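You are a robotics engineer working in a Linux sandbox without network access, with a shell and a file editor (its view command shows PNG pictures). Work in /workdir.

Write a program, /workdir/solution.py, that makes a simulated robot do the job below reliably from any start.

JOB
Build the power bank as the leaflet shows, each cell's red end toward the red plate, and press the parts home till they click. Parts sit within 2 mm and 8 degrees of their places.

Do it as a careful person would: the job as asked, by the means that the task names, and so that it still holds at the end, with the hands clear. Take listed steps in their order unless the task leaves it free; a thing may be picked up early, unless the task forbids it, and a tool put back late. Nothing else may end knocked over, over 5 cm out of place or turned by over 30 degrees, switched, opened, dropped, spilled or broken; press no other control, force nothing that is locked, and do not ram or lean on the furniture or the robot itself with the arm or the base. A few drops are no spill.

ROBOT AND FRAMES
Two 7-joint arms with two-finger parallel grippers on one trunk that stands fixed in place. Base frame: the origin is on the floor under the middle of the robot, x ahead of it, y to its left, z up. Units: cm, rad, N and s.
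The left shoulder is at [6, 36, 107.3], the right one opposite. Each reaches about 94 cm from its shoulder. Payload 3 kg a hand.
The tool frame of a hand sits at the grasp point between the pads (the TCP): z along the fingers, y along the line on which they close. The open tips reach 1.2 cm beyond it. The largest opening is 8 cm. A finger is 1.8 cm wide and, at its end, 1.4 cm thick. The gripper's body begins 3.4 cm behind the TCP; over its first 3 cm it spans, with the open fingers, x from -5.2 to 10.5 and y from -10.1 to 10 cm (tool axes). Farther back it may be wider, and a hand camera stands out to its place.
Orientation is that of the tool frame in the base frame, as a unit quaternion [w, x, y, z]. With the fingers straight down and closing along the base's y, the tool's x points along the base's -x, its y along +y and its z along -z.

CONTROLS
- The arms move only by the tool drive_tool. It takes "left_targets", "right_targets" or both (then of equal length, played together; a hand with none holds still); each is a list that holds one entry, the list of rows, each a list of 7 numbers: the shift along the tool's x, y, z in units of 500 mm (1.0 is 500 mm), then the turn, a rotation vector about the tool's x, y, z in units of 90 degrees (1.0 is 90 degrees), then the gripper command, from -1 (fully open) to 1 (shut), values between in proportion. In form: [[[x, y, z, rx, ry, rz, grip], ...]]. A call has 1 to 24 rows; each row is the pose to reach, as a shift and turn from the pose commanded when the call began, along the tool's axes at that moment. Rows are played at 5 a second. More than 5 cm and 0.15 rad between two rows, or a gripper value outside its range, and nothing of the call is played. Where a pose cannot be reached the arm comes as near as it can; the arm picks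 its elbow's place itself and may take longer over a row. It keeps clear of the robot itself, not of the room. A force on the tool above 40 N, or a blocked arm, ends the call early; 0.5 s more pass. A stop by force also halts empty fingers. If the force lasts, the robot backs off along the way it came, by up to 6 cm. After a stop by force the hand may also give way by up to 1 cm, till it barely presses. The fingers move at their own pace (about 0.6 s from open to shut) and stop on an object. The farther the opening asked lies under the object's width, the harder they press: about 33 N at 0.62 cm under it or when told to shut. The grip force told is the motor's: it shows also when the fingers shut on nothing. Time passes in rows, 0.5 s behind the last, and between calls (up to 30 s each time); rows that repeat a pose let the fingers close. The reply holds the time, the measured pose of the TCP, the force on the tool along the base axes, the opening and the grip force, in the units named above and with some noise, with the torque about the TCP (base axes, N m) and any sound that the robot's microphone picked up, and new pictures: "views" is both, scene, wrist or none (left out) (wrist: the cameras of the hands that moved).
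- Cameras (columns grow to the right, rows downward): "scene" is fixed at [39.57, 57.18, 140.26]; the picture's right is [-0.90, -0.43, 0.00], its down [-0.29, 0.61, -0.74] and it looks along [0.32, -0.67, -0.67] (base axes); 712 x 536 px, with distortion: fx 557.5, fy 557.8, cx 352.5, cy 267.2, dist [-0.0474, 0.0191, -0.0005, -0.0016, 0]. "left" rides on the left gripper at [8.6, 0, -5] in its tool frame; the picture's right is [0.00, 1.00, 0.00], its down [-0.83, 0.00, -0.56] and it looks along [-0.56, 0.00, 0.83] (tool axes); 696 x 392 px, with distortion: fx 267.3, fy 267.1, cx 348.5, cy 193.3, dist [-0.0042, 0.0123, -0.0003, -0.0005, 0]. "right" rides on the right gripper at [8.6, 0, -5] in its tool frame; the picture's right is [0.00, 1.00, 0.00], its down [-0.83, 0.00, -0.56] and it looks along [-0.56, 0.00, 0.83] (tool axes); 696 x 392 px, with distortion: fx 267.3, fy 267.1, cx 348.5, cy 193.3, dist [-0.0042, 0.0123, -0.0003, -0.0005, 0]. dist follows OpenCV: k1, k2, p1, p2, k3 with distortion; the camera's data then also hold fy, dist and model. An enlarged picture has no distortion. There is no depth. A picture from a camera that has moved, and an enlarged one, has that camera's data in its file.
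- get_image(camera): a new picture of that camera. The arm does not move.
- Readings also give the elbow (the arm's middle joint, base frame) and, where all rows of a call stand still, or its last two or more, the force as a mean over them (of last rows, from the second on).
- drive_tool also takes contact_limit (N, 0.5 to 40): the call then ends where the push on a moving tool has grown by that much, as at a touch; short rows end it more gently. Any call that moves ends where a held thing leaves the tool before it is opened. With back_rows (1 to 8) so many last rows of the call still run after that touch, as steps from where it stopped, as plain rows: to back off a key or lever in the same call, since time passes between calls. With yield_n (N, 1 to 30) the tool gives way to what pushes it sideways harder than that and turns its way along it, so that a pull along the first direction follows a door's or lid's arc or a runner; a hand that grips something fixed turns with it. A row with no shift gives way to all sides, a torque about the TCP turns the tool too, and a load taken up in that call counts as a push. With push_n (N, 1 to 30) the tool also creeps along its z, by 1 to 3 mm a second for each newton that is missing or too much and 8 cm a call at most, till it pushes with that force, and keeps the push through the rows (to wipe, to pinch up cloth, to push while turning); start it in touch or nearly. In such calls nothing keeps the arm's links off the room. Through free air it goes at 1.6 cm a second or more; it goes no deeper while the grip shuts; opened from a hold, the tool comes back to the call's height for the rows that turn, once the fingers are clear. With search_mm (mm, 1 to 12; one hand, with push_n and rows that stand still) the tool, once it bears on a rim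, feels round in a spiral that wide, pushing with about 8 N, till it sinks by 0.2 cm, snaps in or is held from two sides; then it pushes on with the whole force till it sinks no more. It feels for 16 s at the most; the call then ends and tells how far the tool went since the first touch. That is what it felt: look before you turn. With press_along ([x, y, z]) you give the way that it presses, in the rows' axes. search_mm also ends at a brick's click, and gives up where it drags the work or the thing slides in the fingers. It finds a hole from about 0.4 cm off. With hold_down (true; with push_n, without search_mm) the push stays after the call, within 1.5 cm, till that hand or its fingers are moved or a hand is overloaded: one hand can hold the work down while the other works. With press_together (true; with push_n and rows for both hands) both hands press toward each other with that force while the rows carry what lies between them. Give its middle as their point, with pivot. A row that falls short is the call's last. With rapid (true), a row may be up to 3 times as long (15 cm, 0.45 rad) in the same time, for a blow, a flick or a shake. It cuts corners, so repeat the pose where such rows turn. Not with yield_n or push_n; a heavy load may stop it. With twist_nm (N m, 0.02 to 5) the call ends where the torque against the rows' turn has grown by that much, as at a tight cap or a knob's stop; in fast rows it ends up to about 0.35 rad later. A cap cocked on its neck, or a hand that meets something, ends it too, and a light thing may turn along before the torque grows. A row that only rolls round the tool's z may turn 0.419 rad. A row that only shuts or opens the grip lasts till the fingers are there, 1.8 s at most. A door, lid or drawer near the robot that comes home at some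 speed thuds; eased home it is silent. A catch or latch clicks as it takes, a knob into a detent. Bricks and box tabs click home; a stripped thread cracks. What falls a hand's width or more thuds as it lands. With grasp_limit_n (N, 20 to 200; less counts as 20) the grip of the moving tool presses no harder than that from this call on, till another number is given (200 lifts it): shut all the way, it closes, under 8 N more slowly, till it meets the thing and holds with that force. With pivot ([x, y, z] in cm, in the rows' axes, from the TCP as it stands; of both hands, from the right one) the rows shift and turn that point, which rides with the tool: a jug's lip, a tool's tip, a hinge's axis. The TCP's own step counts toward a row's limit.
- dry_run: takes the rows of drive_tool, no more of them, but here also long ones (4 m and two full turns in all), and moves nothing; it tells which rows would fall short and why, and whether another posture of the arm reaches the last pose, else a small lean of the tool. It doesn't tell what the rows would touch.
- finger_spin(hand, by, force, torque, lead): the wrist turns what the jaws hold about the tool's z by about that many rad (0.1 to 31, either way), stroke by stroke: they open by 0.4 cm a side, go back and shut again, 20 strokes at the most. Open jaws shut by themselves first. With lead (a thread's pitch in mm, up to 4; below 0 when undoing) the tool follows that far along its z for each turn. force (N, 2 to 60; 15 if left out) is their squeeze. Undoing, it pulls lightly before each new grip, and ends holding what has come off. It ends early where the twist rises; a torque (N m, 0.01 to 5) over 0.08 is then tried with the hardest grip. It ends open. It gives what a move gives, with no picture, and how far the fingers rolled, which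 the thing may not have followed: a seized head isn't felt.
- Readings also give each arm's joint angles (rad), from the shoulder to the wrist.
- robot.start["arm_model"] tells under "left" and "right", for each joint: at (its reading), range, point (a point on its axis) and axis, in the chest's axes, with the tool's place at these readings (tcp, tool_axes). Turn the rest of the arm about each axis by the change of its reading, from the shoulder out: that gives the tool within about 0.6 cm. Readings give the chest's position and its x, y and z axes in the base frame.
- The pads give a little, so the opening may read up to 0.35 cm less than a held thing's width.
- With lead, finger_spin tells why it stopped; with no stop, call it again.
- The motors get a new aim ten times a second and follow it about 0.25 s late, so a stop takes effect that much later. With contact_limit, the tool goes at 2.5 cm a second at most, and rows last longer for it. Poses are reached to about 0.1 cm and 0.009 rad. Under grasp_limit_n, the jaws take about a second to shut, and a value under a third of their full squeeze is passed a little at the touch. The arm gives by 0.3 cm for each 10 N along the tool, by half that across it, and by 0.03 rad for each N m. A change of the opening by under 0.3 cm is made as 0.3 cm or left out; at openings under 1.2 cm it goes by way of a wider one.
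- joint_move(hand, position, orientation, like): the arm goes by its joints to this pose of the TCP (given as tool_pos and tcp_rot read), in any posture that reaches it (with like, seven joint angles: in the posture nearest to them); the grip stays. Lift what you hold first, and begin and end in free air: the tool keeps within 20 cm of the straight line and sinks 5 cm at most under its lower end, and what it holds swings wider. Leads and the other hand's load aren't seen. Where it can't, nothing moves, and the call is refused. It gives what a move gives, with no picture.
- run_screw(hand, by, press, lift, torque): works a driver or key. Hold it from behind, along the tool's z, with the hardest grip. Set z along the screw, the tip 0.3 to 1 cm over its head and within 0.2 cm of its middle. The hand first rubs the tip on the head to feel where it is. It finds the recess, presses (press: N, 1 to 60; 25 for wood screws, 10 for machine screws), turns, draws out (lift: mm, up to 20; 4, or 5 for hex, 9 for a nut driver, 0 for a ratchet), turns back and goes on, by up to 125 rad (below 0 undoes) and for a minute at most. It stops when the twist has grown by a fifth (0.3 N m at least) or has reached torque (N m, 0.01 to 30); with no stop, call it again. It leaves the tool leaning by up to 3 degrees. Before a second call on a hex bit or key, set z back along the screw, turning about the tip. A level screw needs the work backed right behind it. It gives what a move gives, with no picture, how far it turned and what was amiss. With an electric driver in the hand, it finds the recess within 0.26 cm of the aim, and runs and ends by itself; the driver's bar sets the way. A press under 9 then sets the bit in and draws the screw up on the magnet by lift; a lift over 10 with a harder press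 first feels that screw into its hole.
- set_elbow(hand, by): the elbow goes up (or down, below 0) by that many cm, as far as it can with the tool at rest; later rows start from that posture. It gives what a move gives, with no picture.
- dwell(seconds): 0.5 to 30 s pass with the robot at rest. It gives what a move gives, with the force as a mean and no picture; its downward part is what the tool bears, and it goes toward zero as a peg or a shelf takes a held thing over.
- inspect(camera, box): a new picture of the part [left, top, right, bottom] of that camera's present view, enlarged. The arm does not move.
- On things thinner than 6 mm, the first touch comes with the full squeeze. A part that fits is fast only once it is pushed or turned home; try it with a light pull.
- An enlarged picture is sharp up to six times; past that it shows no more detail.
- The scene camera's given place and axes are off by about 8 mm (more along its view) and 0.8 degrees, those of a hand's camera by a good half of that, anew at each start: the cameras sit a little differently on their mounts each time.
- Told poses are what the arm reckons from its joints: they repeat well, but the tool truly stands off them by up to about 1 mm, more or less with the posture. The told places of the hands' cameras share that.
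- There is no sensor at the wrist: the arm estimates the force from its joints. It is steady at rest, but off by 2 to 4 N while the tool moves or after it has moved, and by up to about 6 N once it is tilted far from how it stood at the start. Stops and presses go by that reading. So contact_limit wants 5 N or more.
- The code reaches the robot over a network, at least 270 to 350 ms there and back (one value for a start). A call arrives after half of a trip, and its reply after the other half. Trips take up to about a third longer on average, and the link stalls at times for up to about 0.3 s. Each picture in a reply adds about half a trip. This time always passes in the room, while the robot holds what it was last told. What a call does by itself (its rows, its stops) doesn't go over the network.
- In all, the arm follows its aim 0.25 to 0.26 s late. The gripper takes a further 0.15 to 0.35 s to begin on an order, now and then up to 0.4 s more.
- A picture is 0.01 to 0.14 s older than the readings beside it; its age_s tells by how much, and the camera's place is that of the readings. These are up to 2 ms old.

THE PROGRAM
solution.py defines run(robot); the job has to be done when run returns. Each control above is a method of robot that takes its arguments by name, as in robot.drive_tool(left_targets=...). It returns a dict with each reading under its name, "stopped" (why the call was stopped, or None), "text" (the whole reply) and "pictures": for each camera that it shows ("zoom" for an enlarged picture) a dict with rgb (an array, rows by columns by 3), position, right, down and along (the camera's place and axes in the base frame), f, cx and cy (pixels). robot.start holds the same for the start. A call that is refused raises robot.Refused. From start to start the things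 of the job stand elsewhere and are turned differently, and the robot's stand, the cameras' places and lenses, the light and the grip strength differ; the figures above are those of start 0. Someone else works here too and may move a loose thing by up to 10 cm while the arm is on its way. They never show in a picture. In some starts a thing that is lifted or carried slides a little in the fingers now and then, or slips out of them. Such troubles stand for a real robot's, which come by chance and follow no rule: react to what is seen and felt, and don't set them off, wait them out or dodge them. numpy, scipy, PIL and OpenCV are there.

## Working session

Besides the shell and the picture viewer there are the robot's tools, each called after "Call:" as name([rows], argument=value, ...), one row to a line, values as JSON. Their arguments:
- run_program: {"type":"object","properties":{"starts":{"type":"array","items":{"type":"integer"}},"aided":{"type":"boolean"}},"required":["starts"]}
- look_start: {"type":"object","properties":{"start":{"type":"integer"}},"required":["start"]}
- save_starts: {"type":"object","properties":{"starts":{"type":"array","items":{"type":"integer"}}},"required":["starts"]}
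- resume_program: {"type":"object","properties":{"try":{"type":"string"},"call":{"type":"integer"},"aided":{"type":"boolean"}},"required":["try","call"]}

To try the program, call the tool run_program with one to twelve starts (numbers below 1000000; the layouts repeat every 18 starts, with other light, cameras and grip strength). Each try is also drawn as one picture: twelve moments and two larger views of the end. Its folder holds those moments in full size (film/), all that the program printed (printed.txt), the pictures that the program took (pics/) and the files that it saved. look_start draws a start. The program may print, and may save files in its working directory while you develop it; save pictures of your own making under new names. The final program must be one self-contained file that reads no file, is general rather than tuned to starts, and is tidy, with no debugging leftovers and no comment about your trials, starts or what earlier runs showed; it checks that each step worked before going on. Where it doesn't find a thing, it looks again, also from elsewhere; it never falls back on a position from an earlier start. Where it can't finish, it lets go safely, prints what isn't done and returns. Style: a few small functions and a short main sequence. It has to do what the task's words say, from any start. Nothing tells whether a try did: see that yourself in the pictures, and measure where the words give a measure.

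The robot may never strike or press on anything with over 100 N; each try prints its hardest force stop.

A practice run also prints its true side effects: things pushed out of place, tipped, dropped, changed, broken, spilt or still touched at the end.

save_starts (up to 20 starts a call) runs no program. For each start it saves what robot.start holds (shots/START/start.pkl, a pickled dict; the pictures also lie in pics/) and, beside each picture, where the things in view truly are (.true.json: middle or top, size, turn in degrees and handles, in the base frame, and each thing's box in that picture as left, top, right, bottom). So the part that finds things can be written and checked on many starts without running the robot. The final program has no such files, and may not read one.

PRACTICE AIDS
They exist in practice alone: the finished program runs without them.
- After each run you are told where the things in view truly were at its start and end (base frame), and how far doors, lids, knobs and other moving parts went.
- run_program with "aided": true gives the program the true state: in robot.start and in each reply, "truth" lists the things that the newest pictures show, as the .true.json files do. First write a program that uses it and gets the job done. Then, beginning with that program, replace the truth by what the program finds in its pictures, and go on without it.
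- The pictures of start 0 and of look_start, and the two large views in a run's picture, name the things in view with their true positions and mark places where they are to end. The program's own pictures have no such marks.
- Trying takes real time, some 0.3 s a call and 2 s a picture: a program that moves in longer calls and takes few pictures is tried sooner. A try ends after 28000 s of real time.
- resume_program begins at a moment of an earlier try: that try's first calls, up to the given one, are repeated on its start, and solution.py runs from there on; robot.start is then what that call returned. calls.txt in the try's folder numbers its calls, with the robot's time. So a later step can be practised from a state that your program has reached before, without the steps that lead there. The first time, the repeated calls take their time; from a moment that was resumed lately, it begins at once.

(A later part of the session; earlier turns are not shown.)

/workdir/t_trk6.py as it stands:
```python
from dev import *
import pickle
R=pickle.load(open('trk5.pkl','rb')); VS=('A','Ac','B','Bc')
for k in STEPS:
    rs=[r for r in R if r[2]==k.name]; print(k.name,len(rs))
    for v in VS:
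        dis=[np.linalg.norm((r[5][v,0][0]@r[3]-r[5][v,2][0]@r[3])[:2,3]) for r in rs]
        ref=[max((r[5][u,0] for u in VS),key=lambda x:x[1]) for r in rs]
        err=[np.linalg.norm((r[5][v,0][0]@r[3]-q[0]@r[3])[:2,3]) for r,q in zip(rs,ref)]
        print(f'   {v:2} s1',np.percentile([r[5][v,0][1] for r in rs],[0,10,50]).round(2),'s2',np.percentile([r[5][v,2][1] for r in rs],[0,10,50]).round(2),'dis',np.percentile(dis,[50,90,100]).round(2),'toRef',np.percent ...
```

```bash
cd /workdir && cat t_trk5.py && cat src/c_picture.py
```

```text
from dev import *
from multiprocessing import Pool
import pickle,time
def climb(p,S,pose,lee):
    best=locate(p,S,pose,lee); return locate(p,S,shift(*best[:3,3])@turn(heading(best[:3,0])*Z),lee),best
V={'A':(0.2,0.2,0.04,0.005,0.005,0.03),'B':(0.2,0.2,0.1,0.005,0.005,0.03)}
def job(d):
    run=d[6:]; F=fits(run); out=[]
    import re; lv=float(re.search(r'level (\S+)',open(d+'/log.txt').read())[1])
    for i,f in enumerate(F[:-4]):
        if [g['tag'] for g in F[i:i+4]]==['held','track','held','track']:
            k,seat=ORDER[len(f['fitted'])]; S=asm(f); r={}
            for j in (0,2):
                h,t=F[i+j],F[i+j+1]; p=pic(run,h['pics'][0]).behind(k.shape,np.array(h['pose'])); B=np.array(F[i+1]['before']); B=shift(*B[:2,3],lv+.4)@turn(heading(B[:3,0])*Z)
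                for v,lee in V.items():
                    c,b=climb(p,S,B,lee); r[v,j]=(b,edge_support(p,S,b)); r[v+'c',j]=(c,edge_support(p,S,c))
            out.append((run,f['pics'][0],k.name,seat,lv,r))
    return out
if __name__=='__main__':
    R=sum(Pool(2).map(job,sorted(glob.glob('runs/048_*')+glob.glob('runs/045_*')),1),[]); pickle.dump(R,open('trk5.pkl','wb')); print(len(R))


# ---------------------------------------------------------------- pictures and matching

# Hue (degrees, from and to), saturation and brightness of each colour.
COLOURS = {WHITE: (0, 360, 0, 0.2, 78, 999), DARK: (0, 360, 0, 0.4, 0, 150), RED: (330, 20, 0.3, 1, 35, 999),
           ORANGE: (5, 37, 0.4, 1, 50, 999), YELLOW: (28, 66, 0.45, 1, 40, 999), GREEN: (95, 185, 0.15, 1, 20, 999),
           TEAL: (160, 205, 0.33, 1, 30, 999), BLUE: (200, 240, 0.42, 1, 30, 999), NAVY: (205, 250, 0.16, 0.6, 12, 115),
           PURPLE: (242, 295, 0.22, 1, 30, 999), BLACK: (0, 360, 0, 1, 0, 95)}
WAYS = np.arange(8) * PI / 8


def mosaic(tiles):
    """Joins enlargements that were taken from one place at one zoom, and evens out their brightness."""
    centres = np.array([[tile["cx"], tile["cy"]] for tile in tiles])
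    corners = np.round(centres.max(0) - centres).astype(int)
    rgb = np.zeros((*corners.max(0)[::-1] + tiles[0]["rgb"].shape[:2], 3), np.float32)
    for tile, (left, top) in zip(tiles, corners):
        place = rgb[top:top + tile["rgb"].shape[0], left:left + tile["rgb"].shape[1]]
        gain = np.sqrt((place.sum() + 1) / (tile["rgb"][place > 0].sum() + 1))
        rgb /= gain
        place[:] = tile["rgb"] * gain
    return {**tiles[-1], "rgb": rgb, "cx": centres[:, 0].max(), "cy": centres[:, 1].max()}


class Picture:
    """A hand camera's picture; correction is the camera's offset from its told pose, white its colour cast."""

    def __init__(self, data, correction=np.eye(4), white=1.0):
        self.rgb = np.asarray(data["rgb"] / white, np.float32)
        self.focal, self.centre = data["f"], np.array([data["cx"], data["cy"]])
        self.told = shift(*data["position"])
        self.told[:3, :3] = Rotation.from_matrix(np.array([data["right"], data["down"], data["along"]]).T).as_matrix()
        self.pose = self.told @ correction
        self.smooth = cv2.GaussianBlur(20 * np.sqrt(self.rgb + 15), (0, 0), 0.9)
        self.grain = 0.15 + np.median(np.linalg.norm(np.gradient(self.smooth[::3], axis=1), axis=2))
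        self.spread, self.cover = {}, join([])

    def fresh(self):
        """A copy with colours of its own."""
        picture = copy.copy(self)
        picture.colours = copy.deepcopy(self.colours)
        return picture

    def behind(self, shape, pose):
        """The same picture, in which that shape is known to hide what lies behind it."""
        picture = copy.copy(self)
        picture.cover = self.cover + shape.only([]).moved(inverse(self.pose) @ pose)
        return picture

    @cached_property
    def colours(self):
        hue, saturation, value = cv2.split(cv2.cvtColor(cv2.GaussianBlur(self.rgb, (0, 0), 0.9), cv2.COLOR_RGB2HSV))
        return {colour: (((hue - h0) % 360 <= (h1 - h0 - 0.01) % 360) & (s0 <= saturation) & (saturation <= s1)
                         & (v0 <= value) & (value <= v1)).astype(np.uint8)
                for colour, (h0, h1, s0, s1, v0, v1) in COLOURS.items()}

    @cached_property
    def ridges(self):
        """For eight directions, how clear an edge lies across them (0 to 100)."""
        down, right = np.gradient(self.smooth / self.grain, axis=(0, 1))
        xx, xy, yy = (np.einsum("ijk,ijk->ij", a, b) for a, b in ((right, right), (right, down), (down, down)))
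        across = (1.5 * np.cos(2 * way) * (xx - yy) + 3 * np.sin(2 * way) * xy - (xx + yy) / 2 for way in WAYS)
        return [(100 * clarity(np.sqrt(np.maximum(each, 0)))).astype(np.uint8) for each in across]

    def widened(self, radius):
        """The ridges, each spread by about that many pixels."""
        if radius not in self.spread:
            size = (2 * radius + 1,) * 2
            self.spread[radius] = [cv2.blur(cv2.dilate(each, np.ones(size)), size) for each in self.ridges]
        return self.spread[radius]

    def pixels(self, points):
        """Pixels of points given in the camera's frame."""
        return points[..., :2] / np.maximum(points[..., 2:], 0.1) * self.focal + self.centre

    def project(self, points):
        return self.pixels((points - self.pose[:3, 3]) @ self.pose[:3, :3])

    def scale(self, point):
        """Pixels to the cm at that point."""
        return self.focal / max((point - self.pose[:3, 3]) @ self.pose[:3, 2], 3)

    def on_level(self, pixels, level):
        """Where the rays through these pixels meet a level plane."""
        flat = (np.asarray(pixels, float) - self.centre) / self.focal
        rays = np.concatenate([flat, np.ones_like(flat[..., :1])], -1) @ self.pose[:3, :3].T
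        return self.pose[:3, 3] + rays * (level - self.pose[2, 3]) / np.minimum(rays[..., 2:], -1e-3)

    def inside(self, pixels, margin=3):
        return ((pixels > margin) & (pixels < np.array(self.rgb.shape[1::-1]) - 1 - margin)).all(-1)

    def shows(self, points):
        local = apply(inverse(self.pose), points)
        return self.inside(self.pixels(local)) & ~self.cover.hides(local, np.zeros(3))

    def blank(self, thing):
        """Takes a known thing's colours out, so that it is not found again."""
        hull = cv2.convexHull(np.clip(self.project(thing.cloud), -9999, 9999).astype(np.int32))
        for colour in thing.kind.shape.colours():
            cv2.fillConvexPoly(self.colours[colour], hull, 0)

    def sample(self, image, pixels, border=cv2.BORDER_REPLICATE):
        grid = pixels.reshape(len(pixels), -1, 2).astype(np.float32)
        values = cv2.remap(image, grid, None, cv2.INTER_LINEAR, borderMode=border)
        return values.reshape(pixels.shape[:-1] + image.shape[2:])


def clarity(contrast):
    """0 for a contrast within the picture's grain, up to 1 for a plain edge."""
    return np.clip(1 - 1.8 / np.maximum(contrast, 0.1), 0, 0.8) / 0.8


class Edges:
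    """The visible edge points of a shape in a picture, with the picture's contrast across each of them."""

    def __init__(self, picture, shape, in_camera, reach, most=900):
        eye = inverse(in_camera)[:3, 3]
        points, tangents, _, outline = shape.painted(EDGE).seen_from(eye)
        keep = np.flatnonzero(picture.inside(picture.pixels(apply(in_camera, points))))
        keep = keep[::1 + len(keep) // most]
        keep = keep[~picture.cover.hides(apply(in_camera, points[keep]), np.zeros(3))]
        self.picture, self.points, self.outline, self.reach = picture, points[keep], outline[keep], int(reach)
        self.pixels = picture.pixels(apply(in_camera, self.points))
        along = unit(picture.pixels(apply(in_camera, self.points + 0.01 * tangents[keep])) - self.pixels)
        self.normals = along[:, ::-1] * [1, -1]
        self.contrast = np.zeros((0, 2 * self.reach + 3))
        if len(keep):
            line = self.pixels[:, None] + np.arange(-self.reach - 2, self.reach + 3)[:, None] * self.normals[:, None]
            strips = [picture.sample(picture.smooth, line + side * along[:, None]) for side in (-3, -1.5, 0, 1.5, 3)]
            profile = np.mean(strips, 0)
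            across = np.linalg.norm(profile[:, 2:] - profile[:, :-2], axis=2) / 2
            lengthwise = np.linalg.norm(strips[-1] - strips[0], axis=2)[:, 1:-1] / 6
            self.contrast = np.sqrt(np.maximum(across ** 2 - 2 * lengthwise ** 2, 0)) / picture.grain

    def offsets(self, in_camera):
        """How many pixels each point moves across its edge if the shape has that pose."""
        return ((self.picture.pixels(apply(in_camera, self.points)) - self.pixels) * self.normals).sum(1)

    def nearest(self):
        """For each point the offset of the likeliest edge in the picture, and a weight."""
        before, middle, after = self.contrast[:, :-2], self.contrast[:, 1:-1], self.contrast[:, 2:]
        steps = np.arange(-self.reach, self.reach + 1)
        peaks = (middle >= before) & (middle > after) & (middle > 1.8)
        merit = peaks * np.sqrt(middle) * np.exp(-(steps / self.reach) ** 2)
        best = np.arange(len(merit)), merit.argmax(1)
        bend = np.minimum(before[best] - 2 * middle[best] + after[best], -1e-6)
        weight = peaks[best] * np.minimum(middle[best] / 6, 1) * np.where(self.outline, 1, 0.6)
        return steps[best[1]] + np.clip((before[best] - after[best]) / (2 * bend), -0.5, 0.5), weight


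def jacobian(function, at):
    here = function(at)
    return here, np.array([(function(at + step) - here) / 1e-4 for step in 1e-4 * np.eye(len(at))]).T


def align(views, poses_of, leeway, reaches=(6, 4, 3, 2), start=None):
    """Finds the numbers for which poses_of(numbers) lays the shapes of the views on the edges of their pictures.

    A view is (picture, shape); poses_of gives each shape's pose in its camera; leeway is each number's prior.
    """
    leeway = np.asarray(leeway, float)
    numbers = np.zeros(len(leeway)) if start is None else np.array(start, float)
    for reach in reaches:
        edges = [Edges(picture, shape, pose, reach) for (picture, shape), pose in zip(views, poses_of(numbers))]
        wanted, weight = np.hstack([each.nearest() for each in edges])
        _, slopes = jacobian(lambda at: np.hstack([e.offsets(pose) for e, pose in zip(edges, poses_of(at))]), numbers)
        step = np.zeros(len(numbers))
        for scale in np.geomspace(reach / 2, max(0.7, reach / 6), 6):
            trust = weight / (1 + ((slopes @ step - wanted) / scale) ** 2) ** 2 / 9
            step = np.linalg.solve(slopes.T * trust @ slopes + np.diag(leeway ** -2),
                                   slopes.T @ (trust * wanted) - numbers / leeway ** 2)
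        numbers = numbers + step
    return numbers


def refine(pictures, shape, pose, leeway, reach=0.3):
    """The poses within reach of the given one at which the shape fits each picture; they differ by small shifts."""
    def placed(numbers):
        offsets = np.reshape(np.r_[0, 0, 0, numbers[6:]], (-1, 3))
        return [shift(*offset) @ nudged(pose, numbers) for offset in offsets - offsets.mean(0)]

    def in_cameras(numbers):
        return [inverse(picture.pose) @ each for picture, each in zip(pictures, placed(numbers))]

    most = np.clip(reach * pictures[-1].scale(pose[:3, 3]), 3, 40)
    reaches = np.geomspace(most, 2, 2 + int(2 * np.log(most))).round()
    views = [(picture, shape) for picture in pictures]
    return placed(align(views, in_cameras, [*leeway, *[0.07] * 3 * len(views[1:])], reaches))


def edge_support(picture, shape, pose):
    """From 0 to 1, how well the picture shows the shape's edges at that pose."""
    edges = Edges(picture, shape, inverse(picture.pose) @ pose, 2, most=400)
    offsets, weight = edges.nearest()
    support = (weight > 0) * clarity(edges.contrast[:, 2:5].max(1)) ** 0.5 * np.exp(-(offsets / 1.8) ** 2)
    return np.average(support, weights=1 + edges.outline) if len(support) > 10 else 0.0


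def rate(picture, shape, pose):
    """From 0 to 1, how well the picture shows the shape's edges and colours there; from near, edges tell more."""
    points, _, colours, _ = shape.thinned(0, 150).seen_from(apply(inverse(pose), picture.pose[:3, 3]))
    pixels, shown = picture.project(apply(pose, points)), picture.shows(apply(pose, points))
    shares, weights = [0.5], [1e-6]
    for colour in np.unique(colours[shown]):
        shares.append(picture.sample(picture.colours[colour], pixels[shown & (colours == colour)]).mean())
        weights.append(np.sqrt((shown & (colours == colour)).sum()))
    least = np.interp(picture.scale(pose[:3, 3]), (22, 35), (0, 0.4))
    return edge_support(picture, shape, pose) * (least + (1 - least) * np.average(shares, weights=weights))


def locate(picture, shape, pose, leeway):
    """The pose at which the shape fits best, sought from places in ever wider rings round the given one."""
    best, lengthwise = (-1, pose), heading(pose[:3, int(abs(pose[2, 0]) > 0.7)])
    for radius, count, handicap in ((0, 1, 0), (0.15, 4, 0), (0.45, 8, 0.15)):
        if handicap and best[0] > 0.62:
            break
        for angle in lengthwise + np.linspace(0, 2 * PI, count, endpoint=False):
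            start = shift(radius * np.cos(angle), radius * np.sin(angle)) @ pose
            fit = refine([picture], shape, start, leeway, 0.2)[0]
            best = max(best, (edge_support(picture, shape, fit) - handicap, fit), key=lambda pair: pair[0])
    return best[1]


def stencil(picture, shape, pose, level):
    """Where on the level the shape's visible samples appear, in which layer each is looked up, and its weight."""
    points, tangents, colours, _ = shape.seen_from(apply(inverse(pose), picture.pose[:3, 3]))
    pixels, edge = picture.project(apply(pose, points)), colours == EDGE
    way = np.round(heading((picture.project(apply(pose, points + 0.01 * tangents)) - pixels).T) * 8 / PI + 4) % 8
    weights = (colours == colours[:, None]).sum(1) ** -0.5
    weights *= np.where(edge, 0.6 / weights[edge].sum(initial=1e-9), 0.4 / weights[~edge].sum(initial=1e-9))
    return np.c_[picture.on_level(pixels, level)[:, :2], np.where(edge, way, 7 + colours), weights]


def scan(picture, shape, turns, centre, span, step, taken=()):
    """Lays the shape, in each of these turns, on every untaken place of a square; gives the best as (score, pose)."""
    shape = shape.thinned(140, 50)
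    half, rim = round(span / step), round(1.7 * np.linalg.norm(shape.cloud(), axis=1).max() / step) + 2
    level = centre[2] + turns[0][2, 3]
    ticks = np.arange(-half - rim, half + rim + 1) * step
    places = np.stack(np.meshgrid(centre[0] + ticks, centre[1] + ticks, level, indexing="ij"), -1)[:, :, 0]
    grid, places = picture.project(places), places[rim:-rim, rim:-rim].reshape(-1, 3)
    untaken = (np.linalg.norm(places[:, None] - np.reshape(taken, (-1, 3)), axis=2) > 0.8).all(1)
    colours = [100 * picture.sample(picture.colours[colour], grid, cv2.BORDER_CONSTANT) for colour in COLOURS]
    widened = picture.widened(round(step * picture.scale(centre)))
    layers = np.array([picture.sample(each, grid, cv2.BORDER_CONSTANT) for each in widened] + colours, np.float32)
    windows = np.lib.stride_tricks.sliding_window_view(layers / 100, (2 * half + 1,) * 2, axis=(1, 2))
    found = []
    for each in turns:
        rows = stencil(picture, shape, shift(*centre) @ each, level)
        x, y = np.clip(np.round((rows[:, :2] - centre[:2]) / step).astype(int) + rim, 0, 2 * rim).T
        scores = np.tensordot(rows[:, 3].astype(np.float32), windows[rows[:, 2].astype(int), x, y], 1).ravel() * untaken
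        found.append((scores.max(), shift(*places[scores.argmax(), :2], centre[2]) @ each))
    return sorted(found, key=lambda pair: -pair[0])
```

```bash
cd /workdir && cat src/d_arm.py && cat devtail.py
```

```text
# ---------------------------------------------------------------- arms

DOWN = turn(PI * Y)
MOUNT = shift(8.6, 0, -5.1) @ turn(-0.6 * Y) @ turn(PI / 2 * Z)
FRAME = np.array([696, 390])
EASY_POSTURE = [0, -0.3, 0, 2.4, 0, 1, 0]
FINEST = 75     # pixels to the cm beyond which enlarging is of no use
STIFFNESS = 20  # N for each cm that the tool is driven into a thing
SKID = 0.27     # for each such cm, how far it would slide away from the shoulder


class Trouble(Exception):
    """A step did not work as planned."""


class CaseMoved(Trouble):
    """The case is not where it was last seen."""


class Arm:
    def __init__(self, robot, name, side):
        self.robot, self.name, self.side, self.reply = robot, name, side, robot.start
        self.shoulder = np.add(robot.start["chest position"], (6, 36 * side, 0))
        self.home = shift(*self.shoulder + (30, 12 * side, -1)) @ DOWN
        self.lens = Picture(robot.get_image(camera=name)["pictures"][name])
        self.correction, self.white = np.eye(4), 1.0
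        self.opening, self.clicks, self.shunned = 8.0, 0, []

    def read(self, key):
        return np.array(self.reply[f"{self.name}_{key}"], float)

    def pose(self):
        pose = shift(*self.read("tool_pos"))
        pose[:3, :3] = Rotation.from_quat(np.roll(self.read("tcp_rot"), -1)).as_matrix()
        return pose

    def numbers(self, pose):
        """Position, lean from the vertical, and yaw within the wrist's range."""
        lean = unit(np.cross(-Z, pose[:3, 2])) * np.arccos(np.clip(-pose[2, 2], -1, 1))
        middle = heading(apply(pose, -20.7 * Z) - self.shoulder) - 0.785 * self.side
        return np.r_[pose[:3, 3], lean, middle + wrapped(heading((turn(-lean) @ pose @ DOWN)[:3, 0]) - middle)]

    def strain(self, poses):
        """How awkward each of these poses is for the arm; infinite beyond its reach."""
        along = poses[..., :3, 2]
        flange = poses[..., :3, 3] - 20.7 * along - self.shoulder
        span = np.hypot((flange * along).sum(-1), np.linalg.norm(np.cross(flange, along), axis=-1) - 8.8)
        roll = abs(wrapped(heading(poses[..., :3, 1].T) - PI / 2 - heading(flange.T) + 0.785 * self.side))
        cost = np.maximum(abs(span - 48) - 14, 0) ** 2 / 20 + 0.2 * roll + 4 * np.maximum(roll - 2.1, 0)
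        for failed in self.shunned:
            cost = cost + 6 * np.exp(-(((poses - failed) / [0.5, 0.5, 0.5, 4]) ** 2).sum((-2, -1)))
        return np.where((23 < span) & (span < 70.3) & (roll < 2.6), cost, np.inf)

    def line(self, start, goal, step=4.5):
        """Poses from start to goal, a row apart, slower toward both ends."""
        first, change = self.numbers(start), self.numbers(goal) - self.numbers(start)
        rows = max(np.linalg.norm(change[:3]) / step, (np.linalg.norm(change[3:6]) + abs(change[6])) / 0.145)
        shares = np.cumsum([0.5, *[1] * int(rows), 0.5, 0.15])
        stations = first + np.outer(shares / shares[-1], change)
        return [shift(*at[:3]) @ turn(at[3:6]) @ turn(at[6] * Z) @ DOWN for at in stations]

    def play(self, poses, rest=2, **options):
        """Drives through the poses and rests for some rows; tells why it was stopped on the way, if it was."""
        poses, grip = [self.pose()] + poses + poses[-1:] * rest, np.clip(1 - self.opening / 4, -1, 1)
        for first in range(0, len(poses) - 1, 20):
            steps = inverse(poses[first]) @ np.array(poses[first + 1:first + 21])
            rows = [np.r_[step[:3, 3] / 50, rotvec(step) / (PI / 2), grip].tolist() for step in steps]
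            self.reply = self.robot.drive_tool(**{self.name + "_targets": [rows]}, **options)
            self.clicks += any(sound in str(self.reply.get("heard")) for sound in ("snap", "click"))
            if self.reply["stopped"]:
                break
        return self.reply["stopped"]

    def follow(self, poses, rest=2):
        """Drives through free air and checks that the tool got there, if need be with a second go."""
        for way in (poses, None):
            if self.play(way or self.line(self.pose(), poses[-1]), rest):
                raise Trouble(f"the {self.name} arm was stopped: {self.reply['stopped']}")
            if distance(self.pose(), poses[-1], 8) < 0.6:
                return
        self.shunned.append(poses[-1])
        raise Trouble(f"the {self.name} arm fell short")

    def move(self, goal, step=4.5, rest=2):
        self.follow(self.line(self.pose(), goal, step), rest)

    def twist(self):
        """How far the upper arm has wound round; it grows over many moves, till joints come to their ends."""
        return abs(self.read("joint angles")[2])

    def unwind(self):
        """Takes the easy posture again, with the tool where it is."""
        with contextlib.suppress(self.robot.Refused):
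            self.reply = self.robot.joint_move(hand=self.name, position=self.read("tool_pos").tolist(),
                                               orientation=self.read("tcp_rot").tolist(), like=EASY_POSTURE)

    def settle(self, goal, tolerance=0.05):
        """Goes to a pose nearby and works off what error is left."""
        for _ in range(3):
            if distance(self.pose(), goal, 4) > tolerance:
                self.move(goal, 1.0)

    def feel(self, goal, step=0.2):
        """Goes slowly toward the goal till the tool touches something; gives how far above the goal it ends."""
        self.play(self.line(self.pose(), goal, step), contact_limit=6)
        return self.pose()[2, 3] - goal[2, 3]

    def wiggle(self, radius):
        """Rubs lightly round a small spiral, so that a part on the rim of its seat slips in."""
        spiral = [(radius * np.sin(angle / 4), angle) for angle in np.linspace(0, 4 * PI, 17)[1:]]
        poses = [shift(r * np.cos(angle), r * np.sin(angle), -0.15) @ self.pose() for r, angle in spiral]
        self.play(poses + [self.pose()])

    def rise(self, height, step=1.5):
        self.play(self.line(self.pose(), shift(z=height) @ self.pose(), step), rest=0)

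    def lower(self, goal, tolerance=0.2):
        """Lowers a part into a seat, with a wiggle if it catches on the rim; gives how far above the goal it ends."""
        for radius in (0.1, 0.17):
            if (height := self.feel(goal)) < tolerance:
                return height
            self.wiggle(radius)
        return self.feel(goal)

    def press(self, force):
        """Presses down on what the tool touches, up to that force or a click, and eases off again."""
        way = -Z - SKID * unit((self.pose()[:3, 3] - self.shoulder) * (1, 1, 0))
        depth, clicks = 0.0, self.clicks
        while self.clicks == clicks and depth < 2 and (missing := force - self.read("contact_force")[2]) > 2:
            step = min(0.8 * missing / STIFFNESS, 0.45)
            if self.play([shift(*way * step * k / 3) @ self.pose() for k in (1, 2, 3)]):
                return
            depth += step
        self.play([shift(*-way * depth * k / 3) @ self.pose() for k in (1, 2, 3)], rest=0)

    def grip(self, opening):
        self.opening = opening
        self.play([self.pose()], rest=4)
        return self.read("finger_gap")

    def take_for_white(self, colours, pictures=()):
        """Balances these pictures and all later ones so that the colours come out white."""
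        tint = np.median(colours / colours.mean(1, keepdims=True), 0)
        self.white = self.white * tint
        for picture in pictures:
            picture.rgb /= tint

    def photo(self, points, least_zoom=1.0):
        """An enlarged picture of these points, joined from several where one would be too coarse."""
        local = apply(inverse(self.pose() @ MOUNT @ self.correction), points)
        pixels = np.clip(self.lens.pixels(local), 0, FRAME)
        middle, extent = (pixels.max(0) + pixels.min(0)) / 2, np.ptp(pixels, axis=0) + 20
        finest = FINEST * np.median(local[:, 2]) / self.lens.focal
        size = np.round(FRAME / np.clip(min(*FRAME / extent, finest), least_zoom, 6))
        tiles = []
        for offset in itertools.product(*map(spread, np.minimum(extent, FRAME), 0.94 * size)):
            corner = np.clip(np.round(middle + offset - size / 2), 0, FRAME - size)
            box = [int(value) for value in (*corner, *corner + size)]
            tiles.append(self.robot.inspect(camera=self.name, box=box)["pictures"]["zoom"])
        picture = Picture(mosaic(tiles), self.correction, self.white)
        return picture.behind(finger_shape(self.read("finger_gap")), self.pose())


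def looking_at(point, away, yaw, slant):
    """The tool's pose at which its camera looks at the point from that far away, with that slant from the vertical."""
    camera = shift(*point) @ turn(yaw * Z) @ turn((PI - slant) * Y) @ turn(PI / 2 * Z) @ shift(z=-away)
    return camera @ inverse(MOUNT)

# ======== dev instrumentation
import json,time,sys,pickle,os
np.set_printoptions(precision=2,suppress=True,linewidth=200)
_G=dict(n=0,t0=time.time(),sim=0,truth=[],bench=None,depth=0)
def log(*a): print(f"[{_G['sim']:.0f}|{time.time()-_G['t0']:.0f}]",*a,flush=True)
class _Rob:
    def __init__(s,r): s.r=r; s.start=r.start; s.Refused=r.Refused; s.n=int(RESUME.split('/b')[-1][:-4]) if RESUME else 0
    def __getattr__(s,k):
        def f(**kw):
            s.n+=1; _G['call']=s.n
            rep=getattr(s.r,k)(**kw)
            _G['sim']=rep.get('time_s',_G['sim'])
            _G.get('F',[]).append(rep)
            if rep.get('truth'): _G['truth']=rep['truth']
            if k not in('inspect','get_image'):
                h=kw.get('hand') or ('left' if 'left_targets' in kw else 'right')
                open('q.txt','a').write(f"{s.n} {k} {h} {rep.get(h+'_joint angles')} {rep.get(h+'_elbow')} {rep.get(h+'_tool_pos')} {rep.get(h+'_tcp_rot')} {rep['time_s']}\n")
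                ex={q:v for q,v in rep.items() if q not in s.start and q not in('text','stopped','pictures','truth') and 'joints allow' not in q and 'mean force' not in q and 'stop' not in q}
                ln=[l for l in rep['text'].split('\n') if l.split(':')[0] not in rep]
                if ex or (rep['stopped'] and 'as was asked' not in rep['stopped']) or ln: log('   REPLY',s.n,str(rep['stopped'])[:80],ex,ln)
            return rep
        return f
def _err(a,b):
    d=inverse(a)@b; return f"d={d[:3,3]} r={np.degrees(rotvec(d)).round(1)}"
_photo=Arm.photo
def _ph(self,*a,**k):
    p=_photo(self,*a,**k); _G['n']+=1; p.id=_G['n']; T=p.told
    cv2.imwrite(f'p{p.id:03}.png',np.clip(p.rgb*self.white+.5,0,255).astype(np.uint8)[:,:,::-1])
    json.dump(dict(position=T[:3,3].tolist(),right=T[:3,0].tolist(),down=T[:3,1].tolist(),along=T[:3,2].tolist(),f=p.focal,cx=p.centre[0],cy=p.centre[1],tool=self.pose().tolist(),gap=float(self.read('finger_gap')),corr=self.correction.tolist(),white=np.array(self.white).tolist(),truth=_G['truth'],call=_G['call']),open(f'p{p.id:03}.json','w'))
    return p
Arm.photo=_ph
def _rec(tag,pics,kind,before,after,score):
    b=_G['bench']
    with open('fits.jsonl','a') as f: f.write(json.dumps(dict(tag=tag,pics=[p.id for p in pics],kind=kind,before=before.tolist(),pose=after.tolist(),score=float(score),case=b.case.pose.tolist(),fitted=[(k.name,s.tolist()) for k,s in b.fitted]))+'\n')
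    c=[t['centre'] for t in _G['truth'] if np.linalg.norm(np.array(t['centre'])-after[:3,3])<1 and kind.split()[0] in t['name']]
    log(f"  {tag} {kind} p{[p.id for p in pics]} s={score:.2f} dw={(after-before)[:3,3]} r={np.degrees(rotvec(inverse(before)@after)).round(1)}",f"true_err={after[:3,3]-c[0]}" if c else '')
_match=match
def match(pictures,kind,pose,*a,**k):
    t=_match(pictures,kind,pose,*a,**k); who=sys._getframe(1).f_code.co_name
    _G['last']=max(_G.get('last',0),t.score)
    return t
_sight=sight_held
def sight_held(move,*a):
    b=move.arm.pose()@inverse(move.grasp); _G['last']=0; p=_sight(move,*a)
    _rec('held',[p],move.thing.kind.name,b,move.arm.pose()@inverse(move.grasp),_G['last']); return p
_track=Bench.case_in
def _tc(self,picture,*a,**k):
    b=q=self.case.pose
    try: q=_track(self,picture,*a,**k); return q
    finally: _rec('track',[picture],'case',b,q,edge_support(picture,built(len(self.fitted)+bool(k)),q))
Bench.case_in=_tc
_loc=locate
def locate(picture,shape,pose,*a):
    q=_loc(picture,shape,pose,*a)
    if sys._getframe(1).f_code.co_name=='pick': _rec('pick',[picture],next(k.name for k in STEPS if k.shape is shape),pose,q,rate(picture,shape,q))
    return q
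_mis=misfit
def misfit(t,pose):
    if sys._getframe(1).f_code.co_name=='offset_from': C=_G['bench'].case.pose; _rec('seated',_G['look'],t.kind.name,C@pose,C@t.pose,t.score)
    return _mis(t,pose)
_off=offset_from
def offset_from(*a):
    r=_off(*a)
    if r>.15: log(f'  OFFSET {r:.2f} p[{_G["n"]}]')
    return r
_look=Bench.look
def _lk(self,*a,**k):
    _G['look']=_look(self,*a,**k); return _G['look']
Bench.look=_lk
_examine=examine
def examine(bench,thing,*a):
    b=thing.pose; s=thing.score; ok=_examine(bench,thing,*a); _rec(f'examine({s:.2f}) up={thing.pose[2,:3]}',_G['look'],thing.kind.name,b,thing.pose,thing.score); return ok
_plan=plan_move
def plan_move(arms,thing,*a):
    t=time.time(); m=_plan(arms,thing,*a)
    if m:
        A,B=thing.pose@m.grasp,m.goal@m.grasp
        log(f"  plan {thing.kind.name} at {thing.place} {m.arm.name} cost={m.cost:.1f} w={m.width} g={m.grasp[:3,3]} pitch={np.degrees(np.arcsin([A[2,0],B[2,0]])).round()} drop={m.drop:.1f} goal={m.goal[:3,3]} up={m.goal[2,2]:.2f} ({time.time()-t:.1f}s)")
    else: log(f"  plan {thing.kind.name} at {thing.place} none ({time.time()-t:.1f}s)")
    return m
_feel=Arm.feel
def _fl(self,goal,*a,**k):
    e0=(self.pose()-goal)[:3,3]; r=_feel(self,goal,*a,**k); log(f"  feel {sys._getframe(1).f_code.co_name} #{_G['call']} from {e0} end {(self.pose()-goal)[:3,3]} r={np.degrees(rotvec(inverse(goal)@self.pose())).round(1)} F={self.read('contact_force')} gap={self.read('finger_gap')}"); return r
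Arm.feel=_fl
_press=Arm.press
def _pr(self,*a):
    p=self.pose(); _G['F']=[]; r=_press(self,*a); log(f"  press #{_G['call']} F={[f[self.name+'_contact_force'][2] for f in _G.pop('F')]} moved {(self.pose()-p)[:3,3]}"); return r
Arm.press=_pr
_unw=Arm.unwind
def _uw(self):
    q=self.read('joint angles'); _unw(self); log('  unwind',self.name,q,self.read('joint angles'))
Arm.unwind=_uw
_survey=Bench.survey
def _sv(self):
    _survey(self); log('SURVEY p',_G['n'],'level',round(self.level,2),'case',self.case.place,' | '.join(k.name+' '+' '.join(f'{t.score:.2f}@{t.place[0]:.0f},{t.place[1]:.0f}' for t in v[:self.missing(k)+1]) for k,v in self.candidates.items()))
Bench.survey=_sv
_fit=fit_part
def fit_part(bench,kind,seat):
    log('PART',kind.name,len(bench.fitted),'call',_G['call'])
    _save(bench)
    if len(bench.fitted)>=STOP or time.time()-_G['t0']>LIMIT: raise SystemError('dev stop')
    return _fit(bench,kind,seat)
_K={k.name:k for k in STEPS+(CASE,)}
class _P(pickle.Pickler):
    def persistent_id(s,o): return o.name if isinstance(o,Kind) else 'robot' if isinstance(o,_Rob) else 'Thing' if o is Thing else None
class _U(pickle.Unpickler):
    def persistent_load(s,i): return Thing if i=='Thing' else _K.get(i)
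def _save(b):
    _P(open(f"b{_G['call']}.pkl",'wb')).dump((dict(vars(b),arms=[{k:v for k,v in vars(a).items() if k in('correction','white','opening','shunned')} for a in b.arms]),_G['n']))
def _resume(robot,path):
    b=Bench(robot); d,_G['n']=_U(open(path,'rb')).load()
    for a,v in zip(b.arms,d.pop('arms')): vars(a).update(v)
    d.pop('robot'); vars(b).update(d); todo=[(k,s) for k in STEPS for s in k.seats][len(b.fitted):]
    try:
        for k,s in todo: persist(b,fit_part,k,s)
    except Trouble as e: log(e)
    for a in b.arms: b.park(a)
_init=Bench.__init__
def _in(self,r): _init(self,r); _G['bench']=self
Bench.__init__=_in
_run=run
def run(robot):
    _G['t0']=time.time()
    try: _resume(_Rob(robot),RESUME) if RESUME else _run(_Rob(robot))
    except SystemError as e: log(e)
    except Exception as e: log(__import__('traceback').format_exc()); log('END CRASH',repr(e)[:80])
    log('END fitted',len(_G['bench'].fitted),'MB',__import__('resource').getrusage(0).ru_maxrss//1000)
```

```bash
cd /workdir && python3 t_trk6.py | grep -v '^   Ac\|^   B ' | cut -c1-170; grep -n "upright\|def nearby\|^KNOWN\|^FREE\|^LEVEL\|^IN_HAND" src/*.py; cat src/e_sight.py
```

```text
cradle 32
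   A  s1 [0.57 0.74 0.84] s2 [0.51 0.6  0.82] dis [0.02 0.05 0.21] toRef [0.05 0.21] z [-0.08 -0.    0.03]
   Bc s1 [0.78 0.8  0.84] s2 [0.69 0.79 0.83] dis [0.02 0.04 0.05] toRef [0.   0.01] z [-0.17 -0.01  0.08]
minus plate 32
   A  s1 [0.69 0.74 0.8 ] s2 [0.65 0.72 0.76] dis [0.03 0.05 0.07] toRef [0.02 0.03] z [-0.08 -0.02  0.01]
   Bc s1 [0.74 0.75 0.8 ] s2 [0.66 0.71 0.77] dis [0.03 0.04 0.06] toRef [0.01 0.01] z [-0.13 -0.03  0.02]
plus plate 16
   A  s1 [0.67 0.71 0.8 ] s2 [0.6  0.67 0.74] dis [0.02 0.04 0.05] toRef [0.02 0.04] z [-0.05 -0.02  0.02]
   Bc s1 [0.68 0.71 0.8 ] s2 [0.65 0.67 0.75] dis [0.02 0.04 0.05] toRef [0.01 0.03] z [-0.07 -0.04  0.03]
cell 63
   A  s1 [0.57 0.67 0.75] s2 [0.44 0.62 0.69] dis [0.03 0.05 0.06] toRef [0.02 0.11] z [-0.05 -0.02  0.02]
   Bc s1 [0.57 0.67 0.76] s2 [0.46 0.62 0.7 ] dis [0.03 0.05 0.07] toRef [0.01 0.02] z [-0.1  -0.04  0.05]
clamp 31
   A  s1 [0.66 0.68 0.75] s2 [0.55 0.62 0.7 ] dis [0.03 0.05 0.06] toRef [0.02 0.04] z [-0.04 -0.01  0.02]
   Bc s1 [0.66 0.69 0.75] s2 [0.61 0.61 0.69] dis [0.03 0.08 0.23] toRef [0.01 0.09] z [-0.1  -0.01  0.05]
board 15
   A  s1 [0.61 0.66 0.76] s2 [0.67 0.7  0.84] dis [0.02 0.04 0.06] toRef [0.04 0.13] z [-0.07 -0.01  0.03]
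   Bc s1 [0.71 0.74 0.78] s2 [0.68 0.72 0.87] dis [0.02 0.04 0.04] toRef [0.01 0.01] z [-0.16 -0.01  0.17]
switch 17
   A  s1 [0.66 0.68 0.73] s2 [0.55 0.64 0.71] dis [0.03 0.07 0.14] toRef [0.06 0.06] z [-0.06 -0.    0.06]
   Bc s1 [0.68 0.71 0.77] s2 [0.57 0.65 0.71] dis [0.03 0.07 0.23] toRef [0. 0.] z [-0.17 -0.    0.18]
meter 15
   A  s1 [0.64 0.67 0.73] s2 [0.59 0.64 0.69] dis [0.02 0.04 0.05] toRef [0.04 0.07] z [-0.05  0.    0.05]
   Bc s1 [0.65 0.71 0.74] s2 [0.6  0.67 0.71] dis [0.02 0.05 0.06] toRef [0.   0.03] z [-0.15  0.    0.15]
lid 15
   A  s1 [0.63 0.66 0.76] s2 [0. 0. 0.] dis [0.08 0.15 0.21] toRef [0.05 0.23] z [-0.03 -0.01  0.01]
   Bc s1 [0.65 0.71 0.76] s2 [0. 0. 0.] dis [0.09 0.12 0.15] toRef [0.01 0.03] z [-0.09 -0.02  0.18]
button 15
   A  s1 [0.65 0.68 0.8 ] s2 [0.53 0.64 0.72] dis [0.02 0.04 0.08] toRef [0.06 0.14] z [-0.05 -0.01  0.04]
   Bc s1 [0.71 0.72 0.84] s2 [0.58 0.68 0.75] dis [0.02 0.07 0.11] toRef [0.01 0.01] z [-0.21 -0.03  0.12]
window 16
   A  s1 [0.53 0.6  0.85] s2 [0.43 0.56 0.71] dis [0.04 0.07 0.13] toRef [0.09 0.12] z [-0.04 -0.02  0.03]
   Bc s1 [0.61 0.65 0.88] s2 [0.54 0.56 0.75] dis [0.03 0.08 0.14] toRef [0.01 0.03] z [-0.17 -0.05  0.18]
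src/a_geometry.py:198:    """An upright prism that only hides what is behind it."""
src/a_geometry.py:206:    """An upright prism with rounded corners and rims; foot is a larger rounding of its lower rim."""
src/b_parts.py:120:        """All the ways it can lie on a level, upright ones first, as poses over the origin."""
src/e_sight.py:6:LEVEL = (0.5, 0.5, 0.4, 0.03, 0.03, 0.2)  # leeway of a thing that rests on a level
src/e_sight.py:7:FREE = (0.5, 0.5, 0.5, 0.15, 0.15, 0.2)
src/e_sight.py:8:KNOWN = (0.2, 0.2, 0.06, 0.02, 0.02, 0.04)
src/e_sight.py:9:IN_HAND = (0.1, 0.1, 0.03, 0.03, 0.03, 0.03)
src/e_sight.py:52:    """The match of a thing that should lie in plain view, and is likelier level and upright than not."""
src/e_sight.py:60:def nearby(pose):
src/e_sight.py:164:    shape, upright, fingers.cover = finger_shape(opening), shift(*-tool[:3, 3]) @ tool, join([])
src/e_sight.py:165:    levels = [shift(z=z) @ upright for z in sorted(spread(3, 0.2), key=abs)]
src/f_plan.py:128:    """Goals for laying a part on free spots: upright, or so nearly that it tips upright, else top to the robot."""


# ---------------------------------------------------------------- finding things

PLAN = np.stack(np.meshgrid(np.arange(22, 102, 0.25), np.arange(-56, 60, 0.25), 0.0, indexing="ij"), -1)[:, :, 0]
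LEVEL = (0.5, 0.5, 0.4, 0.03, 0.03, 0.2)  # leeway of a thing that rests on a level
FREE = (0.5, 0.5, 0.5, 0.15, 0.15, 0.2)
KNOWN = (0.2, 0.2, 0.06, 0.02, 0.02, 0.04)
IN_HAND = (0.1, 0.1, 0.03, 0.03, 0.03, 0.03)


@dataclass(eq=False)
class Thing:
    kind: Kind
    pose: np.ndarray
    score: float = 1.0

    def __lt__(self, other):
        return self.score < other.score

    @property
    def place(self):
        return self.pose[:3, 3]

    @property
    def cloud(self):
        return apply(self.pose, self.kind.cloud)

    @property
    def underside(self):
        """The height of the middle of the face on which it rests."""
        return self.place[2] - self.kind.size[abs(self.pose[2, :3]).argmax()] / 2

    @property
    def flat(self):
        return np.ptp(self.cloud[:, 2]) < 0.6

    def spans(self, point, margin=0.0):
        """Whether the point lies within the thing's outline, seen from above."""
        outline = cv2.convexHull(self.cloud[:, :2].astype(np.float32))
        return cv2.pointPolygonTest(outline, (float(point[0]), float(point[1])), True) > -margin


def match(pictures, kind, pose, leeway, reach=0.3):
    """The thing of that kind that the pictures show near the pose, with its score."""
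    poses = refine(pictures, kind.shape, pose, leeway, reach)
    scores = [rate(picture, kind.shape, each) for picture, each in zip(pictures, poses)]
    return Thing(kind, np.mean(poses, 0), np.mean(scores))


def resting(pictures, kind, pose, reach):
    """The match of a thing that should lie in plain view, and is likelier level and upright than not."""
    thing = match(pictures, kind, pose, LEVEL, reach)
    if pictures[1:] and (leaning := match(pictures, kind, pose, FREE, reach)).score > 1.08 * thing.score:
        thing = leaning
    in_view = np.mean([picture.shows(thing.cloud[::5]) for picture in pictures])
    return Thing(kind, thing.pose, thing.score * min(0.1 + in_view, 1) ** 2 - 0.03 * (1 - thing.pose[2, 2]) ** 2)


def nearby(pose):
    """The pose and six beside it, from which a match may get past a neighbouring edge."""
    return [pose] + [pose @ shift(*0.15 * k * axis) for axis in (X, Y, Z) for k in SIGNS]


def identify(pictures, kind, foot, span, turns=None, known=()):
    """The best match of a thing that rests within span of the point foot and is none of the known things."""
    step = 0.1 if kind.radius < 5 else 0.2
    taken = [each.place for each in known if each.kind is kind]
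    guesses = scan(pictures[0], kind.shape, turns or kind.rests, foot, span, step, taken)
    tried, best = [], Thing(kind, shift(*foot), 0.0)
    for score, pose in guesses:
        if len(tried) == 4 * len(pictures) or score < max(0.6, guesses[0][0] - 0.08):
            break
        if all(np.linalg.norm(pose[:3] - (other @ twin)[:3]) > 0.7 for other in tried for twin in kind.twins):
            tried.append(pose)
            thing = resting(pictures[:1], kind, pose, 2.5 * step)
            best = max(best, resting(pictures, kind, thing.pose, 0.35) if pictures[1:] else thing)
    return best


def shows_through(picture, thing, shape, pose):
    """Whether the picture shows those edges of the shape that the thing would hide if it were there."""
    pose = locate(picture, shape, pose, KNOWN)
    hidden = ~picture.behind(thing.kind.shape, thing.pose).shows(apply(pose, shape.cloud()))
    return edge_support(picture, shape.only(hidden), pose) > 0.6


def right_way_round(pictures, meter):
    """The meter's pose or the reversed one, by whether the end that is seen best bears the digits."""
    picture, pose = max(itertools.product(pictures, (meter.pose, meter.pose @ turn(PI * Y))),
                        key=lambda view: unit(view[0].pose[:3, 3] - meter.place) @ view[1][:3, 2])
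    face = np.stack(np.meshgrid(spread(0.8, 0.03), spread(1.6, 0.03), METER.size[2] / 2), -1).reshape(-1, 3)
    pixels = picture.project(apply(locate(picture, METER.shape, pose, KNOWN), face))
    shades = picture.sample(picture.rgb, pixels).mean(1)
    return pose if np.percentile(shades, 15) < 0.6 * np.percentile(shades, 90) else pose @ turn(PI * Y)


def search(picture, kind, level, area):
    """Matches of a kind wherever the picture shows its colours within the area (a mask on the plan)."""
    colours = [colour for colour in kind.shape.colours() if colour not in (DARK, GREEN)] or [DARK]
    found, span = [], 3.5 if kind.radius < 5 else 7
    while len(found) < 80:
        coloured = on_plan(picture, sum(picture.colours[colour] for colour in colours), level + 0.6)
        spots = PLAN[opened(area & coloured, 0)]
        if not len(spots):
            break
        near = spots[abs(spots - spots[0]).max(1) <= 2 * span - 2]
        centre = np.clip((near.min(0) + near.max(0)) / 2, spots[0] - span + 1, spots[0] + span - 1)
        found.append(identify([picture], kind, centre + level * Z, span))
        if found[-1].score > 0.6:
            picture.blank(found[-1])
        else:
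            area = area & (abs(PLAN - centre).max(2) > span - 0.5)
    return found


def distinct(things, least=0.4):
    """The fair ones of these matches, the best first, and only one at a place."""
    kept = []
    for thing in sorted(things, reverse=True):
        if thing.score > least and not any(other.spans(thing.place, 0.3) for other in kept):
            kept.append(thing)
    return kept


def on_plan(picture, mask, level):
    return picture.sample(mask.astype(np.uint8), picture.project(PLAN + level * Z), cv2.BORDER_CONSTANT) > 0


def bare_table(picture, level):
    """Where on the plan the picture shows the table's own colour."""
    tint = picture.sample(cv2.GaussianBlur(picture.rgb, (0, 0), 1.5), picture.project(PLAN + level * Z))
    tint, green = tint / (tint.sum(2, keepdims=True) + 1), on_plan(picture, picture.colours[GREEN], level)
    return green & (np.linalg.norm(tint - np.median(tint[green], 0), axis=2) < 0.035) if green.any() else green


def opened(mask, radius):
    """The parts of a mask on the plan that are at least twice that wide."""
    return ndimage.binary_opening(mask, np.ones((1 + round(8 * radius), 2 + round(8 * radius))))


def depth_in(mask):
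    """For each point of the plan, how far inside the mask it lies."""
    return ndimage.distance_transform_edt(mask) / 4


def leaflet_foot(bare, white):
    """The longest line at which the bare table ends at something white: a frame on its middle, and its length."""
    goes_on = np.mean([np.roll(bare, -rows, 0) for rows in range(8, 48, 2)], 0) > 0.35
    points = np.vstack([PLAN[np.roll(bare, 5, 0) & white & ~np.roll(white, 1, 0) & ~goes_on], PLAN[-1, -1]])
    best = np.zeros((0, 3)), 0.0
    for angle in spread(1.4, 0.01):
        local = apply(turn(-angle * Z), points)
        on_line = abs(local[::4, None, 0] - local[:, 0]) < 0.3
        best = max(best, (local[on_line[on_line.sum(1).argmax()]], angle), key=lambda line: len(line[0]))
    local, angle = best
    local = local[np.argsort(local[:, 1])]
    local = max(np.split(local, np.flatnonzero(np.diff(local[:, 1]) > 5) + 1), key=len)
    return turn(angle * Z) @ shift(local[:, 0].mean() - 0.7, (local[0, 1] + local[-1, 1]) / 2), np.ptp(local[:, 1])


def fit_camera(fingers, tool, opening, pictures, case):
    """The camera's offset from its told pose, from a picture of the fingers and two of the case; also the case."""
    shape, upright, fingers.cover = finger_shape(opening), shift(*-tool[:3, 3]) @ tool, join([])
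    levels = [shift(z=z) @ upright for z in sorted(spread(3, 0.2), key=abs)]
    guesses = scan(fingers, shape, levels, tool[:3, 3], 1.6, 0.08)
    seen = max((refine([fingers], shape, pose, (1, 1, 1, 1e-4, 1e-4, 1e-4))[0] for _, pose in guesses[:5]),
               key=lambda pose: rate(fingers, shape, pose))
    offset = (inverse(fingers.told) @ tool @ inverse(seen) @ fingers.pose)[:3, 3]
    for picture in pictures:
        picture.pose = picture.told @ shift(*offset)
    case = identify(pictures[:1], CASE, case.place - 0.4 * Z, 4).pose

    def poses(numbers):
        placed = tool, nudged(case, numbers[6:]), shift(*numbers[12:]) @ nudged(case, numbers[6:])
        correction = nudged(np.eye(4), numbers)
        return [inverse(each.told @ correction) @ pose for each, pose in zip([fingers] + pictures, placed)]

    views = [(fingers, shape)] + [(picture, CASE.shape) for picture in pictures]
    leeway = [1] * 3 + [0.01] * 3 + [1] * 3 + [1e-3, 1e-3, 0.1] + [0.03] * 3
    case = shift(*case[:3, 3]) @ turn(heading(case[:3, 0]) * Z)
    numbers = align(views, poses, leeway, (12, 10, 8, 6, 4, 3, 2, 2), np.r_[offset, np.zeros(12)])
    score = min(rate(picture, shape, picture.pose @ pose) for (picture, shape), pose in zip(views, poses(numbers)))
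    return nudged(np.eye(4), numbers), Thing(CASE, nudged(case, numbers[6:]), score)
```

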